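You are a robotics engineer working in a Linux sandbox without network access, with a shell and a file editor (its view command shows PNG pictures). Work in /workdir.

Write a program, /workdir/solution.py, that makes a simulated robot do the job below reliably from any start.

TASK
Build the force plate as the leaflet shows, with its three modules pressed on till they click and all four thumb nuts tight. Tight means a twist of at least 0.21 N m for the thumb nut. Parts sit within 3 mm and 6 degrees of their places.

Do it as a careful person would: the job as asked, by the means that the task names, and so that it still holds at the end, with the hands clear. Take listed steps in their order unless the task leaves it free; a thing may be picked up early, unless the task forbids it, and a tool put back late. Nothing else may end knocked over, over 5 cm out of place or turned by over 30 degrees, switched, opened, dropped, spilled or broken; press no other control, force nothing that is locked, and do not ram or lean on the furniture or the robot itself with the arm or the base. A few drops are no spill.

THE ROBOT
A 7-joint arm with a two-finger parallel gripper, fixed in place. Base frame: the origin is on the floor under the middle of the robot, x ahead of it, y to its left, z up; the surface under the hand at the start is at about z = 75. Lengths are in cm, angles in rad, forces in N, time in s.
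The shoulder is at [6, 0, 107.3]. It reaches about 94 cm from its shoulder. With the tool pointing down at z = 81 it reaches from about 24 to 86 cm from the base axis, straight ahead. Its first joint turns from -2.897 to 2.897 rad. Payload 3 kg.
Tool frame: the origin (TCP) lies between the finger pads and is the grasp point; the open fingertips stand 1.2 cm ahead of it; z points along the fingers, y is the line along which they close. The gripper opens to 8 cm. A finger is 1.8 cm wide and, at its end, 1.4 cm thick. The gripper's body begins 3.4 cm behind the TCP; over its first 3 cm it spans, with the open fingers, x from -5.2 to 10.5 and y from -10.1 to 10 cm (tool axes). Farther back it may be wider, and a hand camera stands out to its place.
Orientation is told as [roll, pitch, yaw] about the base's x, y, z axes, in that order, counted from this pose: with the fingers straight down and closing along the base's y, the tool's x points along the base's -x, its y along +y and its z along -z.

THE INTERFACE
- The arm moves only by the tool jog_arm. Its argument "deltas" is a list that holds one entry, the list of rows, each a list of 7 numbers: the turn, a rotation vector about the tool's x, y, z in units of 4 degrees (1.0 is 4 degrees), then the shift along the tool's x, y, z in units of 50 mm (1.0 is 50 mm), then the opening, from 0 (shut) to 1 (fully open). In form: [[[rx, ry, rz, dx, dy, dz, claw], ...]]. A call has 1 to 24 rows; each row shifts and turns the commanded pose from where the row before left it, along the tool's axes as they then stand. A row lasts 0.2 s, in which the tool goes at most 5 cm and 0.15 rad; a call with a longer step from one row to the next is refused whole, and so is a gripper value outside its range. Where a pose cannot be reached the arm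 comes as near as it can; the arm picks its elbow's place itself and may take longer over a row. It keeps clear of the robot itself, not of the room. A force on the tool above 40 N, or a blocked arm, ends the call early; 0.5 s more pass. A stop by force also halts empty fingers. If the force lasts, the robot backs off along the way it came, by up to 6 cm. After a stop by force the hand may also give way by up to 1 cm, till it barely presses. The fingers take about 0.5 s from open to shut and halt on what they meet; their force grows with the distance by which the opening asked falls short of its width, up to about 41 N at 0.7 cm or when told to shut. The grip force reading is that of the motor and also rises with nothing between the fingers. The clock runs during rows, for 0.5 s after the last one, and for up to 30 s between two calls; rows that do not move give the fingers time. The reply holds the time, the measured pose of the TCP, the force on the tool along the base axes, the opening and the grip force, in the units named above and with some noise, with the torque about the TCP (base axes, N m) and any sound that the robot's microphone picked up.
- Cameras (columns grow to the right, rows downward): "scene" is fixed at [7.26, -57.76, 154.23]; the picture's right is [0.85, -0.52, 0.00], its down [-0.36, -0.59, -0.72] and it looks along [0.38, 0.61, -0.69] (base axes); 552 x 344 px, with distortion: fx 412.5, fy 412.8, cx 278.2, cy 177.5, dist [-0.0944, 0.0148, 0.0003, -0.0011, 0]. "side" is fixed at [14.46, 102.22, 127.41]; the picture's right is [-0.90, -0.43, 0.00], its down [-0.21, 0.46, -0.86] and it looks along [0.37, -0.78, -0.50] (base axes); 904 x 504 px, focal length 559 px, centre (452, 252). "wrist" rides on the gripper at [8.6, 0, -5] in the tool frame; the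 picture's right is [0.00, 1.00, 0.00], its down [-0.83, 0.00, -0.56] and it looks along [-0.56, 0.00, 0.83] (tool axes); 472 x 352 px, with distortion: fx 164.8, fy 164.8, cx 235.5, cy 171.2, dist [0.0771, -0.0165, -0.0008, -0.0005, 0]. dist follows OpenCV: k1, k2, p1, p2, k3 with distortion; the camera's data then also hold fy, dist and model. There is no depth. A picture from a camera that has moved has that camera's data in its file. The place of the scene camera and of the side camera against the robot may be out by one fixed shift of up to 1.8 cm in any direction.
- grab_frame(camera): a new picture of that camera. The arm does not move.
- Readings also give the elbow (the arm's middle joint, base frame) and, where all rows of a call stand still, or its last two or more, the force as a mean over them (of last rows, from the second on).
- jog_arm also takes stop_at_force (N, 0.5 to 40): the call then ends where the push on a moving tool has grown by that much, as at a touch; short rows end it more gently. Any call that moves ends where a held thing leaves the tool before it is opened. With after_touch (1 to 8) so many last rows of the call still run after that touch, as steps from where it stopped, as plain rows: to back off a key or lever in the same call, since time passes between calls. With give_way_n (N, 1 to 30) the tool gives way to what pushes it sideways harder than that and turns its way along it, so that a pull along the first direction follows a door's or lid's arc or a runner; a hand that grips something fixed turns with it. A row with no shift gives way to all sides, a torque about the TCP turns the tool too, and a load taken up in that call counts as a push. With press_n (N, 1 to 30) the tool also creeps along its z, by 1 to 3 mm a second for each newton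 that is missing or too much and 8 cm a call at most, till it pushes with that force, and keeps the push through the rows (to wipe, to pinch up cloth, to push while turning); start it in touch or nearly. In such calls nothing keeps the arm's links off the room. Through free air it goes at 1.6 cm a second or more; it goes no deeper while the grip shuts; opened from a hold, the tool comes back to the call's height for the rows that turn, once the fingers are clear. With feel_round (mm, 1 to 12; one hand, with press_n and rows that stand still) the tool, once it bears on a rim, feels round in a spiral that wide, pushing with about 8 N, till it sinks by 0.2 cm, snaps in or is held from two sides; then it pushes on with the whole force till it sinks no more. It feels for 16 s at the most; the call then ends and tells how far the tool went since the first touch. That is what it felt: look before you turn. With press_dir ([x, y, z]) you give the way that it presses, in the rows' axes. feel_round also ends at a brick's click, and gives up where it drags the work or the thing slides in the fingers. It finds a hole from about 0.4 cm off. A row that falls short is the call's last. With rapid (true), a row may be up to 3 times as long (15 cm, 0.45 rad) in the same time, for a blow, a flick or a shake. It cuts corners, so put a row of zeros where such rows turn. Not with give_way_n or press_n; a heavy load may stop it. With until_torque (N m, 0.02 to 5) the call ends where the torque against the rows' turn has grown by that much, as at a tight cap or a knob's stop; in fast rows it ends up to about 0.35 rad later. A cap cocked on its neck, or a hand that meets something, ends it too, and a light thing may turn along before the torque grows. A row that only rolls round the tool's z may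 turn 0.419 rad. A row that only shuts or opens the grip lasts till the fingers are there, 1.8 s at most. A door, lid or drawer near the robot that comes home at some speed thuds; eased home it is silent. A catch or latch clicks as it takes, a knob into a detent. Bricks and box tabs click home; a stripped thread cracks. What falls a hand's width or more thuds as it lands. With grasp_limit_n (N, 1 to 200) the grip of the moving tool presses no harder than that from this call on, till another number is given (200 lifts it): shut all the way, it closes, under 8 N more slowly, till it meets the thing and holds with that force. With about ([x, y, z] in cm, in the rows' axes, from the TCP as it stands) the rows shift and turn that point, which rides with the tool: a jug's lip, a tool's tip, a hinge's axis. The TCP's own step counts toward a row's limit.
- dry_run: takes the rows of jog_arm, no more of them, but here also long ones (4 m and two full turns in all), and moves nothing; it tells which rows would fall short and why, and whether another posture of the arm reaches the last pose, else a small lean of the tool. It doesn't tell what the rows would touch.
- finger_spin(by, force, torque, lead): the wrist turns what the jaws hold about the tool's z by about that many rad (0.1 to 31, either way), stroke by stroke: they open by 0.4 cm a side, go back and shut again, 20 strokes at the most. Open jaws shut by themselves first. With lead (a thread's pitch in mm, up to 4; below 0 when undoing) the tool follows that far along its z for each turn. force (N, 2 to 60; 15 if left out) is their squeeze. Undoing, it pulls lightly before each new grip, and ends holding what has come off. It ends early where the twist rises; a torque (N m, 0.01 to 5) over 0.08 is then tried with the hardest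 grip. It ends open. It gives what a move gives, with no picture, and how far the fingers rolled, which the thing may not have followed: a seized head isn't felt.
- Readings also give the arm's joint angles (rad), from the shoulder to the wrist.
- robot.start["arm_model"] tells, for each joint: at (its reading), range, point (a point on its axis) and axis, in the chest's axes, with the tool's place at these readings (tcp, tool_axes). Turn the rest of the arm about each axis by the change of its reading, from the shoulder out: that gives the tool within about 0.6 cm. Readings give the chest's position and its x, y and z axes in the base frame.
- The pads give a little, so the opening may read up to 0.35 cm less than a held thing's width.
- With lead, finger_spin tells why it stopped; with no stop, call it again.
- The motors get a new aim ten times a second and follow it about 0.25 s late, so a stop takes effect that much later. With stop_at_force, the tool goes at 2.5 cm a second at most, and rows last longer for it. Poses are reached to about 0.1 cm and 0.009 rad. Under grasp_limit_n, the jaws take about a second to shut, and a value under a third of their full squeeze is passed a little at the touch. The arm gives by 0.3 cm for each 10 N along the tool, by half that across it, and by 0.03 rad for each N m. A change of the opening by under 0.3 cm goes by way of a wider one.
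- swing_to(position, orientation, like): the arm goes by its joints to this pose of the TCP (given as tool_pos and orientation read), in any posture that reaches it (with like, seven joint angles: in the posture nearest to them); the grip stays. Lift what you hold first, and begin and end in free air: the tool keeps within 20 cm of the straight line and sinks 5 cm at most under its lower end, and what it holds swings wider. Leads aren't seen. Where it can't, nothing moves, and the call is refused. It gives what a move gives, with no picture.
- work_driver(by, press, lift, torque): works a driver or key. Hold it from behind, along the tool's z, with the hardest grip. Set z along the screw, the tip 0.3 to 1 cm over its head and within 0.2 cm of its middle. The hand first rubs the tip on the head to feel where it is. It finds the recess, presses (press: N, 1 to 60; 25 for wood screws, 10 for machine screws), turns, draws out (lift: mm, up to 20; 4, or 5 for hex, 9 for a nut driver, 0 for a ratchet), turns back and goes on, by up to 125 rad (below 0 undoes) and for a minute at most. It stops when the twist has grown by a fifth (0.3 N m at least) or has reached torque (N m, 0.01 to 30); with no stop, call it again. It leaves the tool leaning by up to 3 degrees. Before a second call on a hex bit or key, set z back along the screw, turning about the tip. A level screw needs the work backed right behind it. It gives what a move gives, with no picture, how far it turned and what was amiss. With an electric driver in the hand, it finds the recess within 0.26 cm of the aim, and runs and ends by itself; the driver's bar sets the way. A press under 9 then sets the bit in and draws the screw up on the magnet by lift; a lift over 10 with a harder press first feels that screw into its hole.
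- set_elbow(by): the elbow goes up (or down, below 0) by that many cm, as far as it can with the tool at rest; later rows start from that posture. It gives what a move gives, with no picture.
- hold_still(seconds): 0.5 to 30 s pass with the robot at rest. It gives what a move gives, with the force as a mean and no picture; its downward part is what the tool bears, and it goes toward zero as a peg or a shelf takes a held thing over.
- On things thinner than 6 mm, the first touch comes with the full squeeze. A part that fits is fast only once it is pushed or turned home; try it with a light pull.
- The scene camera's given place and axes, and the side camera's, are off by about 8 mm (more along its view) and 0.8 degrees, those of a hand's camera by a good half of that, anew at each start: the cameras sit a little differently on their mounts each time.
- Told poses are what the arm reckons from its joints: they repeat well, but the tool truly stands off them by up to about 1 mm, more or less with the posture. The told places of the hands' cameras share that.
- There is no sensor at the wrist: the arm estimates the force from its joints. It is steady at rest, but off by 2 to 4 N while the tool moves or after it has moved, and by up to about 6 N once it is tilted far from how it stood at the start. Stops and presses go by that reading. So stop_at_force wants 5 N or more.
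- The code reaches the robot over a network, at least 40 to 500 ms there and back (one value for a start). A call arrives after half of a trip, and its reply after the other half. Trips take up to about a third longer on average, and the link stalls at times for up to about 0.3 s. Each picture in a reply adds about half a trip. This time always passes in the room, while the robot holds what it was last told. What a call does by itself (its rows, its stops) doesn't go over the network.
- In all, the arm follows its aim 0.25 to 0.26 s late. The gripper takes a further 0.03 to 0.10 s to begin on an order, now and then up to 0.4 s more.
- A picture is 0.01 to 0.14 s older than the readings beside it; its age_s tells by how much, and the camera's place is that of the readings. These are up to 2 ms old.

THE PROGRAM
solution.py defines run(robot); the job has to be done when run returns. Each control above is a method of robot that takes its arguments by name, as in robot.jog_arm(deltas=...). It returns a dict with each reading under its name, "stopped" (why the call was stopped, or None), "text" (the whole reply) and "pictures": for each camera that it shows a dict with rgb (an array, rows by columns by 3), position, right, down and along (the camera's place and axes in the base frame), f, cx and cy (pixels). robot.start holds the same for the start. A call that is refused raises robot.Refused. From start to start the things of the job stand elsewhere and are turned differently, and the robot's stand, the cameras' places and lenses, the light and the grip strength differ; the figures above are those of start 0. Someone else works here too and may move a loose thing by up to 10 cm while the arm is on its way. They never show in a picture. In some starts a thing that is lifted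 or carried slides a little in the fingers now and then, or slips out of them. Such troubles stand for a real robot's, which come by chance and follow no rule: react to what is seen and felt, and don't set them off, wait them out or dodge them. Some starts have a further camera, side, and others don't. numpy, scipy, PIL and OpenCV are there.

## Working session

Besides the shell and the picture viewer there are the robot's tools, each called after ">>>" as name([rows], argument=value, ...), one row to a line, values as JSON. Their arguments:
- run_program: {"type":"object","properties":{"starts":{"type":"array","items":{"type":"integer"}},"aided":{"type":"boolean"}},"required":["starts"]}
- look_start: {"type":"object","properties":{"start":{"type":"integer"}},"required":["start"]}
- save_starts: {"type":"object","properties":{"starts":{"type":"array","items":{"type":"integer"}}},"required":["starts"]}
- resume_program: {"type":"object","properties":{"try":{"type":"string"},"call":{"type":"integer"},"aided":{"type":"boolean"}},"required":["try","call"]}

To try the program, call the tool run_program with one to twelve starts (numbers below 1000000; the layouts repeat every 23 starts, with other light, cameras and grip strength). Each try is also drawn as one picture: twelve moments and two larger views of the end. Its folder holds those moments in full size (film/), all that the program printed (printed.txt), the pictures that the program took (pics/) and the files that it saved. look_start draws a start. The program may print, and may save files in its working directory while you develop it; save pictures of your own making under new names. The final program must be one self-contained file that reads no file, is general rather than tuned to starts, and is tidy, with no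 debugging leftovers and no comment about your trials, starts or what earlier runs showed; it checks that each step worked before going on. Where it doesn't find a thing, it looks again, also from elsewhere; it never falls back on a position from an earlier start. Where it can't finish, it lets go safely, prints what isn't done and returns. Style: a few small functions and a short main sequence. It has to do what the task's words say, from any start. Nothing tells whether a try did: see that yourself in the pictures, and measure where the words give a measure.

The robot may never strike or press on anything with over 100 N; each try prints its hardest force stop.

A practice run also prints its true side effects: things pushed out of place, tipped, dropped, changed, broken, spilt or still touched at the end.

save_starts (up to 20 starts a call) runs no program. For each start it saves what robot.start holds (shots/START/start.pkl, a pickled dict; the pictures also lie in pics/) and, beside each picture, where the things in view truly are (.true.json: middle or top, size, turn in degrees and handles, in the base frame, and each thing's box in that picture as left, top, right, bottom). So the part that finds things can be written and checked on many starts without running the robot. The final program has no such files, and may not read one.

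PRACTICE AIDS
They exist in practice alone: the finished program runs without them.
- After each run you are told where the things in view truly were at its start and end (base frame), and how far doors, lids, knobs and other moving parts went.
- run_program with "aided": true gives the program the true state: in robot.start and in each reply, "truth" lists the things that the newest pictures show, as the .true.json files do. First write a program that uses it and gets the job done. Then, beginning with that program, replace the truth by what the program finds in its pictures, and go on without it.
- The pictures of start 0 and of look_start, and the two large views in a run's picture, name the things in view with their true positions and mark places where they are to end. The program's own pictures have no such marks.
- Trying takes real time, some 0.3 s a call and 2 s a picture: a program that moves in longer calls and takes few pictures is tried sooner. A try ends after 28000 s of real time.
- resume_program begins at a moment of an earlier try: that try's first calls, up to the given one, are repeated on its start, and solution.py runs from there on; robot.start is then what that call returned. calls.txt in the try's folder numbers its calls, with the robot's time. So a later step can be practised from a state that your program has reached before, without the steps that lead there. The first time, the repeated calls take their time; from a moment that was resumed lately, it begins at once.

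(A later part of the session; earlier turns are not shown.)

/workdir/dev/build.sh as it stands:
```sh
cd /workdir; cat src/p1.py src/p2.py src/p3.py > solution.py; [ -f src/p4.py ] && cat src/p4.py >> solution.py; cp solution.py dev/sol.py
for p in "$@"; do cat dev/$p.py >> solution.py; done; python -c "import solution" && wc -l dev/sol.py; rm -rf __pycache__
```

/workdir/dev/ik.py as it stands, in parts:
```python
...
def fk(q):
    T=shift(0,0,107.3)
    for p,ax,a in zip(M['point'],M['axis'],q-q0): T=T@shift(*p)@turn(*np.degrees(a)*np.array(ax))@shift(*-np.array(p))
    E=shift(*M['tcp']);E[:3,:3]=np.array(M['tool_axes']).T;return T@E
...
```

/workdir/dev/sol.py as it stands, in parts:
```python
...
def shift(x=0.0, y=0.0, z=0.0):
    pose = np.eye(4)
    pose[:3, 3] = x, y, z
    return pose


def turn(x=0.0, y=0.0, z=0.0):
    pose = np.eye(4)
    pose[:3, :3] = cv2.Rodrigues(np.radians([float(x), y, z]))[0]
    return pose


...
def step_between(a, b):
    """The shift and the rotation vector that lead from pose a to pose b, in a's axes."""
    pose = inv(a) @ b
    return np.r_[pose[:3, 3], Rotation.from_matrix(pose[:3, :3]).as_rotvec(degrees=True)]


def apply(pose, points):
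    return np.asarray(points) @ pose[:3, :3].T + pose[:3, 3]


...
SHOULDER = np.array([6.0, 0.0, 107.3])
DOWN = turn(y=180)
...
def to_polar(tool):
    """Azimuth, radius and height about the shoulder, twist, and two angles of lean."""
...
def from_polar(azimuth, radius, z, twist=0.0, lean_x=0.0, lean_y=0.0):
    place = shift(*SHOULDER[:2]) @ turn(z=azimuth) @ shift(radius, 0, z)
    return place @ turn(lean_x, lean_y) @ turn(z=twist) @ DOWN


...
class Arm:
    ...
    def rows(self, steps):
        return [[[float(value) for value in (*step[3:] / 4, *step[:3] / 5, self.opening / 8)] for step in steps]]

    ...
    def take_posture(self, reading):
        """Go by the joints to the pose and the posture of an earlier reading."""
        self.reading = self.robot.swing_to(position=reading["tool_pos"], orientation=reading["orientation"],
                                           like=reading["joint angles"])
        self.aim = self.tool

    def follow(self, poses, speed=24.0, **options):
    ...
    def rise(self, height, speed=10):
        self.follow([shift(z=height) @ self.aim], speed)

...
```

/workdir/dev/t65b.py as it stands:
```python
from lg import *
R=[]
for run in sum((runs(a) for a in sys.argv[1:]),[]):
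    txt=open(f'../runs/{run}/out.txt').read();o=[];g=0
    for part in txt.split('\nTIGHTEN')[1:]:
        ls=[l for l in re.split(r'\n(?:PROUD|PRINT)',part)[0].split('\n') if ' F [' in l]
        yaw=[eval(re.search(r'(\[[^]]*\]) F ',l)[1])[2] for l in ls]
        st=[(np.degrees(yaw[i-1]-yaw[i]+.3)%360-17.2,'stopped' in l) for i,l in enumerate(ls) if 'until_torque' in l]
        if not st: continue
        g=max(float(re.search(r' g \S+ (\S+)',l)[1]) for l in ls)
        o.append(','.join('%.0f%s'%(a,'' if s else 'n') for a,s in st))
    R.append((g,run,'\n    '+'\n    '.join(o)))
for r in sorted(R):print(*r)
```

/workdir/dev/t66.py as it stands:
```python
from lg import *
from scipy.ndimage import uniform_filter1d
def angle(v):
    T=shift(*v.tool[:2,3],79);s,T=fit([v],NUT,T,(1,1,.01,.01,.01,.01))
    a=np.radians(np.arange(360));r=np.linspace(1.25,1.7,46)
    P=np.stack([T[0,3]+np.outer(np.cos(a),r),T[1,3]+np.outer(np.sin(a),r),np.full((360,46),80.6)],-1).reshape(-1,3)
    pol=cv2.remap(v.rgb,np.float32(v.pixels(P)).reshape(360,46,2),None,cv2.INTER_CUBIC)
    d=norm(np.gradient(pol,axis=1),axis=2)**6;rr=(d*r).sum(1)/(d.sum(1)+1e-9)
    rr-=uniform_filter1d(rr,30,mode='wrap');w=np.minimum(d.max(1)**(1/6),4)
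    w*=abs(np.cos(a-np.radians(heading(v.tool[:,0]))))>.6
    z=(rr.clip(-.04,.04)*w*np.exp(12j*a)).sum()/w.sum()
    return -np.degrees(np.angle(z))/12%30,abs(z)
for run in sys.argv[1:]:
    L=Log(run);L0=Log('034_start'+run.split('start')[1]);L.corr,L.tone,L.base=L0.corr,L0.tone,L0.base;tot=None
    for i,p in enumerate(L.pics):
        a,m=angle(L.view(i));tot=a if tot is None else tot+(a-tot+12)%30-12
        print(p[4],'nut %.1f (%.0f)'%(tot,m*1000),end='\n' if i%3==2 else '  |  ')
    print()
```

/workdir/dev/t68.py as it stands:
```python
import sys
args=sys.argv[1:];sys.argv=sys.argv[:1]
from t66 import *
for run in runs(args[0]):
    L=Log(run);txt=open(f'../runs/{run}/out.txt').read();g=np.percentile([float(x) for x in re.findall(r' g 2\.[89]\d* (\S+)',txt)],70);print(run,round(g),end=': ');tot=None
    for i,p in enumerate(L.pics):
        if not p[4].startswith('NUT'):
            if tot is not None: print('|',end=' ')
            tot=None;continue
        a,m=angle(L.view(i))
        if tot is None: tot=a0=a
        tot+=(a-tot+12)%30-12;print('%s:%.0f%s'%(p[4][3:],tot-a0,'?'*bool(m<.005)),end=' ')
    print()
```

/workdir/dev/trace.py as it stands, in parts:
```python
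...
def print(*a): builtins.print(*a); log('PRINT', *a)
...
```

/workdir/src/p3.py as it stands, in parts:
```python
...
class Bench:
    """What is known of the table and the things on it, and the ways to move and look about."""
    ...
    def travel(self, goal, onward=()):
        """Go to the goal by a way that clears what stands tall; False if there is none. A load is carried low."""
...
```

View /workdir/runs/042_start146/film.png

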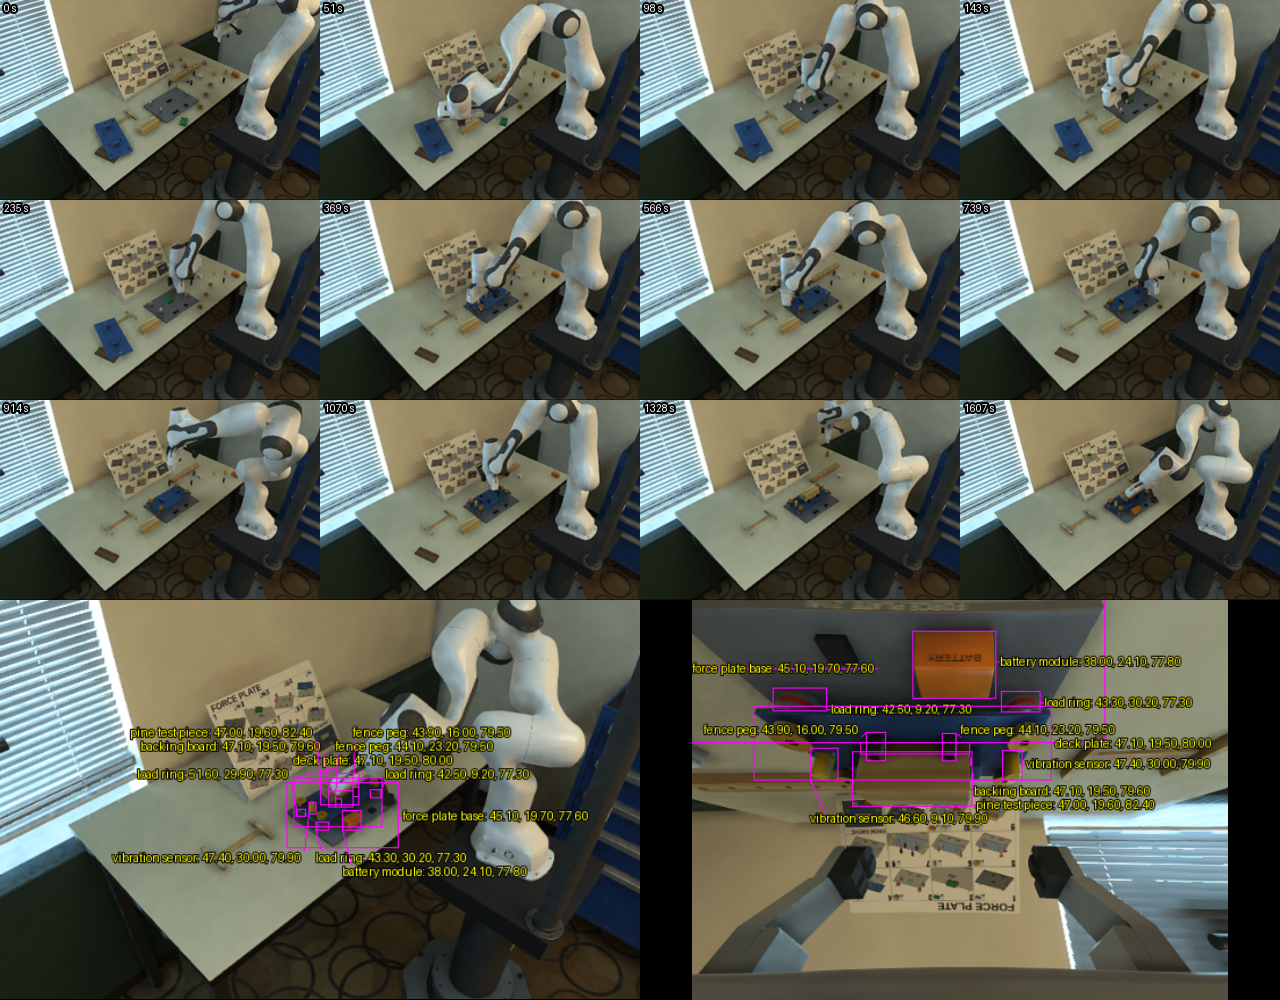

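```bash
cd /workdir; cat dev/elbow.py; f=runs/042_start146/out.txt; grep -E "^ #(99[0-9]|10[0-2][0-9]) " $f | cut -c1-230
```

```text
def run(robot):
    b = Bench(robot); a = b.arm
    def show(t):
        r = a.reading; az = to_polar(a.tool)[0]; e = apply(turn(z=-az), np.array(r['elbow']) - SHOULDER)
        print(t, r['time_s'], np.round(r['joint angles'], 2).tolist(), e.round(1).tolist(), step_between(a.aim, a.tool).round(1).tolist(), r['stopped'] or '')
    def elbow(by=20):
        try: a.reading = robot.set_elbow(by=by); show(' elbow')
        except robot.Refused as e: print('refused', e)
    k = int(round(a.tool[0, 3]))
    for r in (65, 48, 38):
        for tw in (170, -100):
            b.travel(from_polar(30, r, 96, tw)); b.travel(from_polar(60, r + 8, 92, tw, 0, 25)); b.travel(from_polar(10, r, 92, tw))
        show('r%d' % r)
        if k == 42: elbow()
        else:
            a.reading = robot.swing_to(position=list(a.reading['tool_pos']), orientation=list(a.reading['orientation']), like=[.17, 0, 0, 2, 0, .8, a.reading['joint angles'][6]]); show(' swing')
        a.jog(np.zeros((2, 6))); show(' rest')
        if r == 65: print(a.reading['text'][:60])
    b.travel(from_polar(30, 60, 96, 45)); show('out'); elbow(); print(a.reading['text'][:200]); elbow()
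 #990 14  1510.2 [40.18, -23.12, 84.89] [0.002, 0.262, -0.696] F [-0.8, 1.2, 2.3] T [-0.03, -0.19, -0.09] g 8.0 0.1 q [-0.1, 2.5, 0.1, 0.7, 0.0]   (2.1s)
 #991 PIC 189 (0.9s)
 #992 dry  (0.2s)
 #993 13  1513.7 [40.15, -29.51, 84.95] [0.002, 0.262, 0.698] F [-0.7, 2.9, 1.8] T [-0.32, -0.25, 0.15] g 8.0 0.1 q [-0.2, 2.5, -0.4, 0.6, -1.0]   (1.8s)
 #994 PIC 190 (0.9s)
 #995 dry  (0.3s)
 #996 16  1517.9 [47.74, -29.52, 84.89] [0.002, 0.267, 2.443] F [-1.6, -0.4, 2.1] T [0.14, -0.12, 0.09] g 8.0 0.0 q [0.0, 2.5, -0.3, 0.1, -2.8]   (2.2s)
 #997 PIC 191 (0.9s)
 #998 dry  (3.3s)
 #999 24  1531.6 [45.05, -27.12, 88.97] [-0.359, -0.225, -0.462] F [-0.3, -0.9, 1.8] T [0.08, -0.23, -0.06] g 6.8 0.1 q [-0.4, 2.6, -0.9, 0.4, 0.8]   (2.4s)
 #1000 11  1534.8 [43.99, -26.34, 81.27] [0.004, -0.524, -1.649] F [-0.1, 0.8, 2.2] T [0.14, -0.13, 0.17] g 6.8 0.1 q [-0.9, 2.6, -0.9, 0.1, 2.1]   (1.4s)
 #1001 PIC 192 (0.9s)
 #1002 dry  (1.7s)
 #1003 24  1544.4 [43.98, -26.36, 88.98] [-0.373, 0.764, 0.976] F [0.6, 1.3, 1.7] T [0.07, -0.25, 0.09] g 6.8 0.1 q [-1.1, 2.6, -1.3, 0.6, -0.4]   (2.6s)
 #1004 5  1546.0 [43.99, -26.29, 81.26] [0.007, 0.876, 1.499] F [-0.6, 0.5, 1.9] T [0.1, -0.21, 0.18] g 6.8 0.1 q [-0.9, 2.5, -1.4, 0.4, -0.5]   (0.8s)
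 #1005 PIC 193 (0.8s)
 #1006 10 {'stop_at_force': 10} 1548.8 [43.95, -26.08, 76.65] [0.003, 0.873, 1.497] F [-0.9, 1.1, 2.6] T [0.01, -0.23, 0.21] g 6.8 0.1 q [-0.9, 2.4, -1.4, 0.3, -0.4]   (1.2s)
 #1007 1  1550.2 [43.95, -26.06, 76.64] [0.003, 0.873, 1.496] F [-0.5, 0.6, 3.0] T [0.1, -0.21, 0.17] g 5.17 45.5 q [-0.9, 2.4, -1.4, 0.3, -0.4]   (1.1s)
 #1008 5  1551.8 [43.96, -26.17, 81.61] [0.003, 0.873, 1.496] F [0.7, -0.9, -0.2] T [0.07, -0.1, -0.06] g 5.17 45.5 q [-1.0, 2.5, -1.3, 0.4, -0.5]   (1.6s)
 #1009 dry  (0.2s)
 #1010 24  1557.3 [45.16, 13.08, 89.01] [-0.536, -0.414, 0.491] F [-1.5, 2.4, 2.2] T [-0.17, 0.08, 0.04] g 5.17 45.0 q [-0.8, 2.7, -1.6, 0.5, 1.4]   (6.0s)
 #1011 11  1560.4 [37.26, 24.18, 81.22] [0.002, -0.605, -0.03] F [-1.0, 2.0, 3.5] T [-0.27, 0.27, 0.13] g 5.17 45.3 q [-1.8, 2.8, -2.2, 1.4, 2.1]   (5.3s)
 #1012 PIC 194 (1.1s)
 #1013 3  1561.8 [37.4, 24.13, 79.21] [0.0, -0.604, -0.038] F [-2.6, 1.0, 4.0] T [-0.26, 0.09, 0.08] g 5.17 44.6 q [-1.9, 2.8, -2.3, 1.4, 2.1]   (4.0s)
 #1014 5 {'stop_at_force': 7} 1563.2 [37.34, 24.18, 78.88] [0.0, -0.604, -0.037] F [-1.6, 1.4, 4.5] T [-0.27, 0.03, 0.02] g 5.17 45.4 q [-1.9, 2.8, -2.3, 1.4, 2.1] stopped in row 4: FORCE  (4.6s)
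 #1015 4 {'press_n': 9} 1564.5 [37.38, 24.15, 78.87] [-0.002, -0.606, -0.037] F [-1.6, 1.0, 6.6] T [-0.21, 0.0, 0.04] g 5.17 45.2 q [-1.9, 2.8, -2.3, 1.4, 2.1]   (3.8s)
 #1016 1  1565.3 [37.39, 24.14, 78.95] [0.0, -0.602, -0.038] F [-1.8, 1.5, 3.6] T [-0.22, 0.04, -0.03] g 5.17 44.9 q [-1.9, 2.8, -2.3, 1.5, 2.0]   (2.4s)
 #1017 4 {'press_n': 10, 'feel_round': 4} 1570.4 [37.67, 24.15, 78.28] [0.005, -0.602, -0.04] F [-4.0, 0.7, 5.3] T [-0.16, -0.01, 0.26] g 5.17 45.2 q [-1.9, 2.8, -2.3, 1.4, 2.1] stopped in row 4: it sank and bears again, or is hel
 #1018 4 {'press_n': 24} 1571.8 [37.62, 24.15, 78.1] [0.0, -0.612, -0.037] F [-2.7, -2.5, 22.9] T [-0.34, -0.15, 0.23] g 5.17 45.4 q [-1.9, 2.8, -2.4, 1.4, 2.1]  {'heard': 'snap'} (3.6s)
 #1019 4 {'press_n': 8} 1573.1 [37.63, 24.15, 78.11] [0.0, -0.608, -0.037] F [-3.2, 0.3, 7.3] T [-0.32, -0.15, 0.28] g 5.17 45.0 q [-1.9, 2.8, -2.4, 1.4, 2.1]   (4.0s)
 #1020 1  1573.9 [37.64, 24.14, 78.12] [0.002, -0.602, -0.038] F [-3.5, 1.8, -0.7] T [-0.33, -0.07, 0.23] g 5.17 45.2 q [-1.9, 2.8, -2.4, 1.5, 2.0]   (2.2s)
 #1021 1  1574.9 [37.67, 24.13, 78.24] [0.002, -0.604, -0.038] F [-3.0, 0.9, 3.6] T [-0.2, 0.03, 0.13] g 6.07 0.0 q [-1.9, 2.8, -2.4, 1.5, 2.0]   (1.4s)
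 #1022 3  1576.0 [37.66, 24.06, 83.22] [0.003, -0.602, -0.039] F [-0.6, 1.6, 4.3] T [-0.2, 0.16, -0.23] g 6.07 0.1 q [-1.7, 2.8, -2.2, 1.5, 2.0]   (0.7s)
 #1023 PIC 195 (0.9s)
 #1024 dry row 1 (row 1: the arm would meet the robot's body; short by 2.6 cm and 0.0 rad; another posture of the arm reaches the last pose) (0.6s)
 #1025 dry row 1 (row 1: the arm would meet the robot's body; short by 2.6 cm and 0.0 rad; another posture of the arm reaches the last pose) (0.3s)
 #1026 dry row 1 (row 1: the arm would meet the robot's body; short by 2.6 cm and 0.0 rad; another posture of the arm reaches the last pose) (0.4s)
 #1027 dry row 1 (row 1: the arm would meet the robot's body; short by 2.6 cm and 0.0 rad; another posture of the arm reaches the last pose) (0.3s)
 #1028 dry row 1 (row 1: the arm would meet the robot's body; short by 2.6 cm and 0.0 rad; another posture of the arm reaches the last pose) (0.4s)
 #1029 dry row 1 (row 1: the arm would meet the robot's body; short by 2.6 cm and 0.0 rad; another posture of the arm reaches the last pose) (0.3s)
```

```bash
cd /workdir; cat dev/ik.py | head -60; f=runs/042_start124/out.txt; grep -E "^ #(27[5-9]|2[89][0-9]|3[01][0-9]) " $f | grep -vE "dry|PIC" | sed -E 's/ F \[.*\] T \[[^]]*\]//' | cut -c1-150
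```

```text
from lg import *
M=pickle.load(open('../shots/0/start.pkl','rb'))['arm_model'];q0=np.array(M['at']);RG=np.array(M['range'])
def fk(q):
    T=shift(0,0,107.3)
    for p,ax,a in zip(M['point'],M['axis'],q-q0): T=T@shift(*p)@turn(*np.degrees(a)*np.array(ax))@shift(*-np.array(p))
    E=shift(*M['tcp']);E[:3,:3]=np.array(M['tool_axes']).T;return T@E
def ik(G,q=q0):
    r=least_squares(lambda q:np.r_[step_between(G,fk(q))*[1,1,1,.3,.3,.3],q[2]*3],q);return r.x,r.cost
def stretch(tool):
    line = apply(tool, (0, 0, -20.7)) - SHOULDER;along = line @ tool[:3, 2]
    return np.hypot(along, np.sqrt(line @ line - along ** 2) - 8.8)
if __name__=='__main__':
  for z in(77,95):
    for lx,ly in((0,0),(0,-15),(0,-30),(0,-50),(30,0),(50,0),(0,30),(0,50)):
        q=q0.copy();q[0]=0;o=''
        for r in (80,70,60,50,44,38,32,26):
            G=from_polar(0,r,z,45,lx,ly);q1,c=ik(G,q)
            if c<.1:q=q1
            o+='| %d s%2d %4.1f %4.1f %4.1f %4.1f%s'%(r,stretch(G),*q1[3:],'!'*int(c>.1)) if r not in(70,60,44) else ''
        print(z,'%3d %3d'%(lx,ly),o)
 #275 4  396.1 [53.54, 36.42, 80.88] [0.0, 0.0, 0.661] g 2.88 35.2 q [-0.6, 2.0, 0.6, 0.7, -0.4]   (2.6s)
 #276 1  397.1 [53.57, 36.43, 80.89] [0.0, 0.0, 0.651] g 3.75 0.2 q [-0.6, 2.0, 0.6, 0.7, -0.4]   (1.1s)
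 #278 2  398.1 [53.58, 36.44, 84.93] [0.0, 0.0, 0.651] g 3.75 0.0 q [-0.6, 2.0, 0.5, 0.7, -0.3]   (0.6s)
 #281 23  403.9 [38.13, -24.76, 88.19] [0.005, 0.527, -0.698] g 7.96 0.0 q [-1.2, 2.3, 0.5, 1.3, -0.4]   (2.7s)
 #284 12  410.5 [35.23, -22.17, 80.88] [0.001, 0.001, 0.248] g 4.44 0.1 q [-2.3, 2.8, -0.7, 0.3, -0.4]   (2.5s)
 #286 9 {'stop_at_force': 10} 413.1 [35.25, -22.18, 76.48] [0.001, 0.001, 0.248] g 4.44 0.0 q [-2.5, 2.7, -1.1, 0.3, -0.1]   (1.7s)
 #287 1  414.0 [35.24, -22.18, 76.47] [0.001, 0.001, 0.248] g 2.9 34.8 q [-2.5, 2.7, -1.1, 0.3, -0.1]   (0.7s)
 #288 5  415.6 [35.22, -22.21, 81.47] [0.001, 0.001, 0.248] g 2.9 34.9 q [-2.1, 2.8, -0.7, 0.3, -0.4]   (2.2s)
 #290 24  421.1 [57.07, -3.07, 82.33] [0.0, 0.002, 1.766] g 2.9 35.6 q [-2.1, 2.3, -1.0, 0.8, -1.1]   (6.1s)
 #291 24  426.4 [62.54, 33.22, 83.68] [0.0, 0.0, -2.991] g 2.9 34.9 q [-2.0, 1.7, -1.1, 1.1, -2.2]   (5.8s)
 #292 3  427.7 [61.81, 36.69, 84.18] [0.002, -0.002, -2.857] g 2.9 34.6 q [-2.0, 1.7, -1.1, 1.2, -2.3]   (1.5s)
 #294 3  429.1 [61.75, 36.58, 82.09] [0.001, -0.002, -2.859] g 2.9 35.1 q [-2.0, 1.7, -1.2, 1.1, -2.3]   (1.2s)
 #295 3 {'stop_at_force': 7} 430.4 [61.77, 36.61, 81.71] [0.001, -0.002, -2.859] g 2.9 34.6 q [-2.0, 1.6, -1.2, 1.1, -2.2] stopped in row 3: FORCE  (2
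 #296 4 {'press_n': 9} 431.7 [61.78, 36.62, 81.71] [0.002, 0.002, -2.859] g 2.9 35.0 q [-2.0, 1.6, -1.2, 1.1, -2.2]   (3.0s)
 #297 1  432.5 [61.78, 36.61, 81.71] [0.002, -0.002, -2.859] g 2.9 35.1 q [-2.0, 1.6, -1.2, 1.1, -2.2]   (1.2s)
 #298 4 {'press_n': 10, 'feel_round': 4} 438.0 [61.89, 36.55, 81.27] [-0.002, 0.007, -2.857] g 2.88 35.5 q [-2.0, 1.7, -1.2, 1.1, -2.2] stopped in row
 #299 24  443.4 [62.08, 36.59, 81.18] [0.0, 0.007, 0.215] g 2.88 35.1 q [-2.0, 1.6, -1.2, 1.1, 0.9]   (14.7s)
 #300 1  445.1 [62.08, 36.6, 81.18] [0.0, 0.007, 0.218] g 3.77 0.1 q [-2.0, 1.6, -1.2, 1.1, 0.9]   (1.8s)
 #301 3  446.3 [62.04, 36.51, 86.29] [0.0, 0.007, 0.218] g 3.77 0.0 q [-2.0, 1.7, -1.1, 1.2, 0.9]   (0.7s)
 #304 24  452.0 [61.92, 36.69, 89.11] [0.002, -0.003, -3.079] g 3.77 0.1 q [-1.7, 1.6, -1.3, 1.4, -2.0]   (2.7s)
 #305 6  453.8 [61.88, 36.8, 84.06] [0.0, -0.002, -2.564] g 3.77 0.0 q [-1.8, 1.6, -1.4, 1.4, -2.5]   (0.9s)
 #306 7 {'stop_at_force': 10} 455.7 [61.88, 36.69, 80.91] [0.0, -0.002, -2.564] g 3.77 0.2 q [-1.8, 1.6, -1.4, 1.3, -2.5]   (1.0s)
 #307 1  456.5 [61.87, 36.7, 80.89] [0.0, -0.002, -2.564] g 3.77 0.0 q [-1.8, 1.6, -1.4, 1.3, -2.5]   (1.0s)
 #308 1  457.4 [61.97, 36.56, 80.87] [0.009, -0.002, -2.564] g 2.92 35.0 q [-1.8, 1.6, -1.4, 1.3, -2.5]   (1.8s)
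 #309 12  460.4 [61.97, 36.58, 80.75] [-0.002, 0.0, -0.907] g 2.9 34.9 q [-2.0, 1.6, -1.2, 1.1, 2.1]  {'out of reach, approached as far as the arm can
 #310 1  461.3 [61.89, 36.64, 80.86] [-0.002, 0.0, -0.904] g 3.8 0.0 q [-2.0, 1.6, -1.2, 1.1, 2.1]   (1.2s)
 #311 3  462.5 [61.93, 36.56, 85.86] [-0.002, 0.0, -0.903] g 3.8 0.0 q [-2.0, 1.7, -1.1, 1.2, 2.1]   (0.7s)
 #312 2  463.4 [61.83, 36.68, 89.02] [0.0, 0.002, -0.903] g 3.8 0.1 q [-1.9, 1.7, -1.1, 1.2, 2.0]   (0.5s)
 #314 11  466.5 [42.79, 20.38, 102.11] [0.0, 0.002, 0.508] g 8.0 0.1 q [-1.2, 2.5, -1.0, 1.5, 0.8]   (1.6s)
 #315 0 {'position': [42.65, 20.42, 102.0], 'orientation': [-0.002, 0.001, 0.508], 'like': [0.712, -0.328, -0.201, 2.555, -0.082, 0.913, 0.065]} 469.3
 #317 8  471.5 [58.07, 33.57, 86.8] [0.0, 0.265, 0.698] g 8.0 0.0 q [-0.1, 1.7, 0.0, 1.1, -0.1]   (1.1s)
```

```bash
cd /workdir; sed -n '1020,1024p' runs/042_start146/calls.txt | cut -c1-200; cd dev; cat > t71.py <<'E'
from ik import *
print(RG.tolist())
for pos,ori,q in (([37.66,24.06,83.22],[0.003,-0.602,-0.039],[-1.7,2.8,-2.2,1.5,2.0]),([61.93,36.56,85.86],[0,0,-0.903],[-2.0,1.7,-1.1,1.2,2.1])):
    G=shift(*pos)@turn(*Rotation.from_euler('xyz',ori).as_rotvec(degrees=True))@DOWN
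    for q1 in (-2,-1,0,1,2):
      for q2 in (-1,1):
        r=least_squares(lambda x:np.r_[step_between(G,fk(x))*[1,1,1,.3,.3,.3],(x[2:]-q)*5],[q1,q2,*q])
        if r.cost<1: print(r.x.round(2).tolist(),round(r.cost,3))
E
python t71.py
```

```text
1020 1573.9 s jog_arm
1021 1574.9 s jog_arm
1022 1576.0 s jog_arm
1023 1576.1 s grab_frame
1024 1577.3 s dry_run
[[-2.86234, 2.86234], [-1.72788, 1.72788], [-2.86234, 2.86234], [0.10472, 3.03687], [-2.86234, 2.86234], [-0.57596, 3.12414], [-3.64774, 2.07694]]
[-4.12, -1.3, -1.73, 2.82, -2.21, 1.48, 1.99] 0.027
[2.17, -1.3, -1.73, 2.82, -2.21, 1.48, 1.99] 0.027
[2.17, -1.3, -1.73, 2.82, -2.21, 1.48, 1.99] 0.027
[2.17, -1.3, -1.73, 2.82, -2.21, 1.48, 1.99] 0.027
[2.17, -1.3, -1.73, 2.82, -2.21, 1.48, 1.99] 0.027
[-3.46, -1.11, -1.98, 1.66, -1.11, 1.17, 2.06] 0.062
[-3.46, -1.11, -1.98, 1.66, -1.11, 1.17, 2.06] 0.062
[2.83, -1.11, -1.98, 1.66, -1.11, 1.17, 2.06] 0.062
[2.83, -1.11, -1.98, 1.66, -1.11, 1.17, 2.06] 0.062
[2.83, -1.11, -1.98, 1.66, -1.11, 1.17, 2.06] 0.062
```

```bash
cd /workdir/dev; python t65b.py 042 | tr -d '\n' | sed -E 's/([0-9.]+ 042_)/\n\1/g; s/ +/ /g'| cut -c1-220; echo; grep -c "passed its limit" ../runs/042*/out.txt; timeout 500 python t68.py 042 | cut -c1-420
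```

```text
21.4 042_start111 119,0,34 111,2,5 270n,18,2,28 12,58,
5821.4 042_start134 142,1,2 94,21,1 99,19,1 117,1,
622.5 042_start130 271n,39,2,2 120,9,27 112,3,1 111,3,
422.7 042_start123 105,35,30 128,124,16,2 138,1,59 123,2,144n,9,153,108n,11,58,-
024.7 042_start133 107,27,136n,15,32,58 151n,61,3,2 120,1,1 106,4,
225.0 042_start154 96,3,11 118,2,1 109,3,1 106,23,
125.6 042_start127 124,32,3 116,154n,56,90,117,86,29,94 270n,103,33,134n,135,34,101n 124,61,
535.4 042_start124 73,41,1 -0,2,1 27,76,3,1 110,5,
1137.4 042_start131 12,98,2,0 109,13,2 82,17,2 110,1,
2640.5 042_start132 107,2,16 112,6,12 108,1,1 119,1,
143.7 042_start120 270n,26,2,3 111,3,3 118,5,3 126,3,
245.6 042_start146 106,1,2 103,0,1 270n,25,7,2 113,21,2

../runs/042_start111/out.txt:0
../runs/042_start120/out.txt:0
../runs/042_start123/out.txt:0
../runs/042_start124/out.txt:0
../runs/042_start127/out.txt:0
../runs/042_start130/out.txt:1
../runs/042_start131/out.txt:0
../runs/042_start132/out.txt:0
../runs/042_start133/out.txt:1
../runs/042_start134/out.txt:0
../runs/042_start146/out.txt:3
../runs/042_start154/out.txt:0
042_start111 21: u119:0 u0:-1 u34:2? P:6 P:7 P:12 | u111:0 u2:-0 u5:1 P:1 P:4 P:6 | u18:0 u2:-1 u28:4 P:10 P:14 P:14 | u12:0 u58:-3 u58:4 P:11 P:13 P:15 | 
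042_start120 43: u26:0 u2:3 u3:6 P:8 P:10 P:10 | u111:0 u3:4 u3:3 P:5 P:4 P:6 | u118:0 u4:3 u2:4 P:3 P:6 P:5 | u126:0 u2:-0 u2:0 P:1 P:7 P:8 | 
042_start123 22: u105:0 u35:1 u30:2? P:4 P:6 P:5 | u128:0 u124:1 u16:-1 u2:-2 P:1 P:4 P:7 | u138:0 u1:-0 u59:1 P:5 P:6 P:8 | u123:0 u2:2 u9:3 u153:6 u11:6 u58:7 u-0:7 P:9? P:11 P:11 | 
042_start124 35: u73:0 u41:11 u1:12 P:13 P:13 P:11 | u-0:0 u2:1 u1:-0 P:1 P:1 P:3? | u27:0 u76:16 u3:19 u0:20 P:31 P:33 P:32 | u110:0 u5:0 u11:11 P:17 P:18 P:18 | 
042_start127 25: u125:0 u32:1 u4:3 P:5 P:6 P:6 | u116:0 u56:2 u90:3 u117:1 u86:3 u29:4 u94:3 P:4 P:4 P:8 | u104:0 u33:3 u135:2 u34:1 P:3 P:4 P:6 | u124:0 u61:4 u5:3 P:1 P:1? P:2 | 
042_start130 22: u39:0 u2:-1 u3:-2 P:7 P:10 P:10 | u119:0 u9:2 u27:1 P:8 P:10 P:12 | u111:0 u2:3 u1:4 P17:6 P:10 P:12 | u112:0 u3:-4 u4:-2 P:-1 P:2 P:4 | 
042_start131 37: u12:0 u98:8 u2:9 u1:9 P:10 P:11 P:12 | u109:0 u13:16 u1:17 P:26 P:27 P:30 | u82:0 u17:-11 u2:-8 P:2 P:5 P:4 | u110:0 u1:-8 u26:-19 P:-20 P:-18 P:-19 | 
042_start132 40: u107:0 u2:-6 u17:10 P:19 P:19 P:20 | u112:0 u6:8? u12:20 P:26 P:28 P:29 | u108:0 u1:0 u1:3 P:17 P:17 P:18? | u119:0 u0:0 u1:1 P:6 P:5 P:9 | 
042_start133 24: u107:0 u27:-12 u16:-10 u31:-10 u58:-11 P:-8 P:-7 P38:-6 P:-4 | u61:0 u3:5 u1:6? P:4 P:7 P:8 | u120:0 u1:6? u1:6 P:14 P:12 P:14 | u106:0 u3:3 u3:2 P:8 P:7 P:6 | 
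042_start134 21: u142:0 u1:-2 u2:-2 P:3 P:4 P:9 | u94:0 u21:-11 u1:-11 P:-6 P:-6 P:-4 | u99:0 u19:16 u1:16 P:29 P:29 P:30 | u117:0 u1:6 u6:4 P:14? P:12 P:13 | 
042_start146 45: u106:0 u1:3 u2:3 P:1? P75:5 P:4 | u103:0 u-0:1 u1:2 P:6 P:6 P:7 | u25:0 u7:7 u1:8 P:18 P:17 P18:18 P:19 | u113:0 u22:-10 u2:-9 P:-4 P:-3 P:-2 | 
042_start154 24: u96:0 u3:4 u11:16 P:19 P:24? P:23 | u119:0 u1:0 u1:0 P:2 P:2 P:7 | u109:0 u2:3 u1:3 P:12 P:14 P:16 | u106:0 u23:17 u1:17 P:25 P:25 P:24 | 
```

```bash
cd /workdir/dev; cat > probe4.py <<'E'

def run(robot):
    b = Bench(robot); a = b.arm
    def show(t):
        r = a.reading; az = to_polar(a.tool)[0]; e = apply(turn(z=-az), np.array(r['elbow']) - SHOULDER)
        print(t, r['time_s'], np.round(r['joint angles'], 2).tolist(), 'elbow', e.round(0).tolist(), r['tool_pos'], r['stopped'] or '')
    def dry(t, poses):
        poses = [a.aim] + poses
        print('  dry', t, str(robot.dry_run(deltas=a.rows([step_between(p, q) for p, q in zip(poses, poses[1:])])).get('would fall short', 'ok'))[:90])
    def elbow(by=30):
        try: a.reading = robot.set_elbow(by=by); a.aim = a.tool; show(' elbow'); print('   ', {k: v for k, v in a.reading.items() if 'elbow' in k})
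        except robot.Refused as e: print('refused', e)
    b.travel(from_polar(30, 42, 102)); home = a.reading
    for pos, ori, q in (([37.66, 24.06, 84.2], [0.003, -0.602, -0.039], [2.17, -1.3, -1.73, 2.82, -2.21, 1.48, 1.99]),
                        ([61.93, 36.56, 88], [0, 0, -0.903], [2.8, -1.11, -1.98, 1.66, -1.11, 1.17, 2.0]),
                        ([31.19, 11.07, 89.0], [0, 0, 0.48], [1.9, -1.0, -1.1, 3.0, -1.0, 0.8, 0.6])):
        try:
            a.take_posture({'tool_pos': pos, 'orientation': ori, 'joint angles': q}); show('stuck')
        except robot.Refused as e:
            print('refused', e); continue
        p = to_polar(a.aim)
        dry('up', [shift(z=6) @ a.aim])
        dry('up+out3', [from_polar(*(p + (0, 3, 6, 0, 0, 0)))])
        dry('up+out6', [from_polar(*(p + (0, 6, 6, 0, 0, 0)))])
        dry('up+unlean', [from_polar(*(p + (0, 0, 6, 0, 0, 0))[:4])])
        elbow(); dry('up', [shift(z=6) @ a.aim]); elbow()
        a.take_posture(home); show('home')
E
bash build.sh probe4
```

```text
1662 dev/sol.py
```

>>> run_program(starts=[120])

```text
start 120: the program ran to its end; ended at 22 s after 21 calls; force stops 0; side effects: none; picture: runs/043_start120/film.png
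truly, at the start (base frame, cm): force plate base middle [50.2, 49.6, 77.6], turned -45.0 degrees; load ring middle [40.3, 29.5, 76.1], turned -24.0 degrees; load ring middle [91.4, 13.1, 76.1], turned 141.0 degrees; load ring middle [74.6, 18.5, 76.1], turned 88.0 degrees; load ring middle [71.3, 4.9, 76.1], turned -141.0 degrees; deck plate middle [13.1, 76.5, 76.6], turned 103.0 degrees; fence peg middle [73.2, 49.3, 76.8], turned 159.0 degrees; fence peg middle [69.6, 55.2, 76.8], turned 82.0 degrees; fence peg middle [64.9, 21.2, 76.8], turned 23.0 degrees; fence peg middle [63.3, 10.6, 76.8], turned 48.0 degrees; vibration sensor middle [65.6, 53.7, 77.1], turned 13.0 degrees; vibration sensor middle [53.5, 18.6, 77.1], turned 170.0 degrees; backing board middle [28.7, 59.9, 75.6], turned 50.0 degrees; pine test piece middle [54.2, 66.6, 77.2], turned -46.0 degrees; amplifier module middle [39.2, 38.8, 75.9], turned 176.0 degrees; battery module middle [73.3, 10.8, 76.5], turned 117.0 degrees
truly, at the end (base frame, cm): force plate base middle [50.2, 49.6, 77.6], turned -45.0 degrees; load ring middle [40.3, 29.5, 76.1], turned -24.0 degrees; load ring middle [91.4, 13.1, 76.1], turned 141.0 degrees; load ring middle [74.6, 18.5, 76.1], turned 88.0 degrees; load ring middle [71.3, 4.9, 76.1], turned -141.0 degrees; deck plate middle [13.1, 76.5, 76.6], turned 103.0 degrees; fence peg middle [73.2, 49.3, 76.8], turned 159.0 degrees; fence peg middle [69.6, 55.2, 76.8], turned 82.0 degrees; fence peg middle [64.9, 21.2, 76.8], turned 23.0 degrees; fence peg middle [63.3, 10.6, 76.8], turned 48.0 degrees; vibration sensor middle [65.6, 53.7, 77.1], turned 13.0 degrees; vibration sensor middle [53.5, 18.6, 77.1], turned 170.0 degrees; backing board middle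 [28.7, 59.9, 75.6], turned 50.0 degrees; pine test piece middle [54.2, 66.6, 77.2], turned -46.0 degrees; amplifier module middle [39.2, 38.8, 75.9], turned 176.0 degrees; battery module middle [73.3, 10.8, 76.5], turned 117.0 degrees
stuck 5.5 [2.14, -1.36, -1.71, 2.83, -2.21, 1.53, 1.95] elbow [6.0, -32.0, 6.0] [37.61, 24.1, 84.22] 
  dry up ok
  dry up+out3 ok
  dry up+out6 ok
  dry up+unlean ok
 elbow 7.0 [2.18, -1.11, -1.68, 2.81, -2.11, 1.33, 2.06] elbow [7.0, -29.0, 13.0] [37.64, 24.07, 84.23] 
    {'elbow': [29.1, -18.79, 120.58]}
  dry up ok
 elbow 8.0 [2.18, -1.08, -1.68, 2.81, -2.1, 1.31, 2.07] elbow [7.0, -29.0, 14.0] [37.64, 24.06, 84.23] 
    {'elbow': [28.99, -18.41, 121.38]}
home 11.5 [0.71, -0.33, -0.19, 2.56, -0.07, 0.9, 0.05] elbow [-2.0, -2.0, 33.0] [42.37, 20.95, 102.02] 
stuck 15.7 [2.82, -1.08, -1.96, 1.66, -1.07, 1.19, 2.04] elbow [24.0, -18.0, 12.0] [61.9, 36.57, 87.97] 
  dry up ok
  dry up+out3 ok
  dry up+out6 row 1 (row 1: joint 1, 7 at its end (1 is at the shoulder); short by 2.8 cm and 0.0 rad; a
  dry up+unlean ok
 elbow 17.1 [2.85, -1.0, -2.04, 1.67, -0.98, 1.13, 2.01] elbow [24.0, -17.0, 14.0] [61.92, 36.57, 88.03] 
    {'elbow': [35.61, -1.11, 121.1]}
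  dry up ok
 elbow 18.1 [2.85, -1.0, -2.04, 1.67, -0.98, 1.13, 2.01] elbow [24.0, -17.0, 14.0] [61.92, 36.57, 88.01] 
    {'elbow': [35.61, -1.11, 121.1]}
home 22.3 [0.72, -0.33, -0.2, 2.56, -0.07, 0.91, 0.06] elbow [-2.0, -2.0, 33.0] [42.46, 20.92, 102.0] 
refused it found no way there; nothing moved
```

```bash
cd /workdir/dev; python - <<'E'
s=open('probe4.py').read()
s=s[:s.index('    for pos, ori, q in')]+'''    for pos, ori, q in (([37.66, 24.06, 83.2], [0.003, -0.602, -0.039], [2.17, -1.3, -1.73, 2.82, -2.21, 1.48, 1.99]),
                        ([37.66, 24.06, 83.2], [0.003, -0.64, -0.039], [2.17, -1.3, -1.73, 2.82, -2.21, 1.48, 1.99]),
                        ([36.5, 23.5, 83.2], [0.003, -0.64, -0.039], [2.17, -1.3, -1.73, 2.82, -2.21, 1.48, 1.99])):
        try:
            a.take_posture({'tool_pos': pos, 'orientation': ori, 'joint angles': q}); show('stuck')
        except robot.Refused as e:
            print('refused', e); continue
        with suppress(Setback): a.rise(6)
        a.aim = a.tool
        show('risen')
        p = to_polar(a.aim)
        dry('up', [shift(z=4) @ a.aim])
        dry('up+out2', [from_polar(*(p + (0, 2, 4, 0, 0, 0)))])
        dry('up+out4', [from_polar(*(p + (0, 4, 4, 0, 0, 0)))])
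        dry('up+unlean', [from_polar(*(p + (0, 0, 4, 0, 0, 0))[:4])])
        dry('up+half', [from_polar(*(p + (0, 0, 4, 0, 0, 0)) * (1, 1, 1, 1, .7, .7))])
        with suppress(Setback): a.follow([from_polar(*(p + (0, 0, 6, 0, 0, 0))[:4])], 8)
        show('out')
        a.take_posture(home); show('home')
'''
open('probe4.py','w').write(s)
E
bash build.sh probe4
```

```text
1662 dev/sol.py
```

>>> run_program(starts=[146])

```text
start 146: the program ran to its end; ended at 34 s after 29 calls; force stops 0; side effects: none; picture: runs/044_start146/film.png
truly, at the start (base frame, cm): force plate base middle [45.2, 19.7, 77.6], turned -92.0 degrees; load ring middle [66.6, -17.2, 76.1], turned -19.0 degrees; load ring middle [58.9, -30.1, 76.1], turned -174.0 degrees; load ring middle [73.6, -11.2, 76.1], turned 87.0 degrees; load ring middle [53.7, -4.2, 76.1], turned -70.0 degrees; deck plate middle [47.5, 60.2, 78.1], turned 163.0 degrees; fence peg middle [58.4, 7.6, 76.8], turned 96.0 degrees; fence peg middle [35.9, -20.0, 76.8], turned 76.0 degrees; fence peg middle [54.8, -12.8, 76.8], turned -125.0 degrees; fence peg middle [49.0, -2.9, 76.8], turned 159.0 degrees; vibration sensor middle [45.3, -22.9, 77.1], turned -107.0 degrees; vibration sensor middle [40.2, -28.7, 77.1], turned 149.0 degrees; backing board middle [41.5, 68.3, 75.6], turned 17.0 degrees; pine test piece middle [40.5, 42.3, 77.2], turned 86.0 degrees; amplifier module middle [30.1, 26.3, 75.9], turned -61.0 degrees; battery module middle [34.2, -31.8, 76.5], turned -3.0 degrees
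truly, at the end (base frame, cm): force plate base middle [45.2, 19.7, 77.6], turned -92.0 degrees; load ring middle [66.6, -17.2, 76.1], turned -19.0 degrees; load ring middle [58.9, -30.1, 76.1], turned -174.0 degrees; load ring middle [73.6, -11.2, 76.1], turned 87.0 degrees; load ring middle [53.7, -4.2, 76.1], turned -70.0 degrees; deck plate middle [47.5, 60.2, 78.1], turned 163.0 degrees; fence peg middle [58.4, 7.6, 76.8], turned 96.0 degrees; fence peg middle [35.9, -20.0, 76.8], turned 76.0 degrees; fence peg middle [54.8, -12.8, 76.8], turned -125.0 degrees; fence peg middle [49.0, -2.9, 76.8], turned 159.0 degrees; vibration sensor middle [45.3, -22.9, 77.1], turned -107.0 degrees; vibration sensor middle [40.2, -28.7, 77.1], turned 149.0 degrees; backing board middle [41.5, 68.3, 75.6], turned 17.0 degrees; pine test piece middle [40.5, 42.3, 77.2], turned 86.0 degrees; amplifier module middle [30.1, 26.3, 75.9], turned -61.0 degrees; battery module middle [34.2, -31.8, 76.5], turned -3.0 degrees
stuck 6.8 [2.15, -1.39, -1.75, 2.83, -2.25, 1.55, 1.94] elbow [6.0, -32.0, 4.0] [37.68, 24.07, 83.2] 
risen 8.7 [2.08, -1.08, -1.48, 2.83, -1.93, 1.32, 1.98] elbow [4.0, -28.0, 15.0] [37.61, 24.02, 89.23] 
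  dry up ok
  dry up+out2 ok
  dry up+out4 ok
  dry up+unlean ok
  dry up+half ok
out 10.6 [2.04, -1.26, -1.34, 2.59, -1.22, 1.42, 1.54] elbow [3.0, -31.0, 11.0] [37.61, 24.0, 95.23] 
home 13.4 [0.83, -0.34, -0.3, 2.56, -0.13, 0.92, 0.11] elbow [-2.0, -3.0, 32.0] [42.25, 21.11, 101.99] 
stuck 17.1 [2.15, -1.42, -1.76, 2.84, -2.32, 1.59, 1.94] elbow [6.0, -32.0, 3.0] [37.65, 24.07, 83.2] 
risen 18.8 [2.08, -1.66, -1.69, 2.89, -2.33, 1.79, 1.78] elbow [4.0, -32.0, -4.0] [37.62, 24.03, 86.92] 
  dry up row 1 (row 1: the arm would meet the robot's body; short by 4.0 cm and 0.0 rad; another po
  dry up+out2 ok
  dry up+out4 ok
  dry up+unlean row 1 (row 1: the arm would meet the robot's body; short by 4.0 cm and 0.628 rad; another 
  dry up+half row 1 (row 1: the arm would meet the robot's body; short by 4.0 cm and 0.209 rad; another 
out 19.9 [2.08, -1.66, -1.69, 2.89, -2.33, 1.79, 1.78] elbow [4.0, -32.0, -4.0] [37.62, 24.03, 86.92] 
home 23.7 [0.83, -0.33, -0.3, 2.55, -0.13, 0.92, 0.11] elbow [-2.0, -3.0, 32.0] [42.26, 21.13, 102.03] 
stuck 27.4 [2.13, -1.42, -1.77, 2.88, -2.32, 1.6, 1.96] elbow [5.0, -32.0, 3.0] [36.48, 23.52, 83.23] 
risen 29.0 [2.06, -1.66, -1.75, 2.92, -2.39, 1.79, 1.79] elbow [3.0, -32.0, -4.0] [36.49, 23.49, 85.48] 
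  dry up row 1 (row 1: the arm would meet the robot's body; short by 4.0 cm and 0.0 rad; another po
  dry up+out2 row 1 (row 1: the arm would meet the robot's body; short by 4.5 cm and 0.0 rad; another po
  dry up+out4 ok
  dry up+unlean row 1 (row 1: the arm would meet the robot's body; short by 4.0 cm and 0.628 rad; another 
  dry up+half row 1 (row 1: the arm would meet the robot's body; short by 4.0 cm and 0.209 rad; another 
out 30.1 [2.06, -1.66, -1.75, 2.92, -2.39, 1.79, 1.79] elbow [3.0, -32.0, -4.0] [36.49, 23.48, 85.47] 
home 34.1 [0.82, -0.34, -0.29, 2.55, -0.13, 0.92, 0.1] elbow [-2.0, -3.0, 32.0] [42.26, 21.13, 102.05]
```

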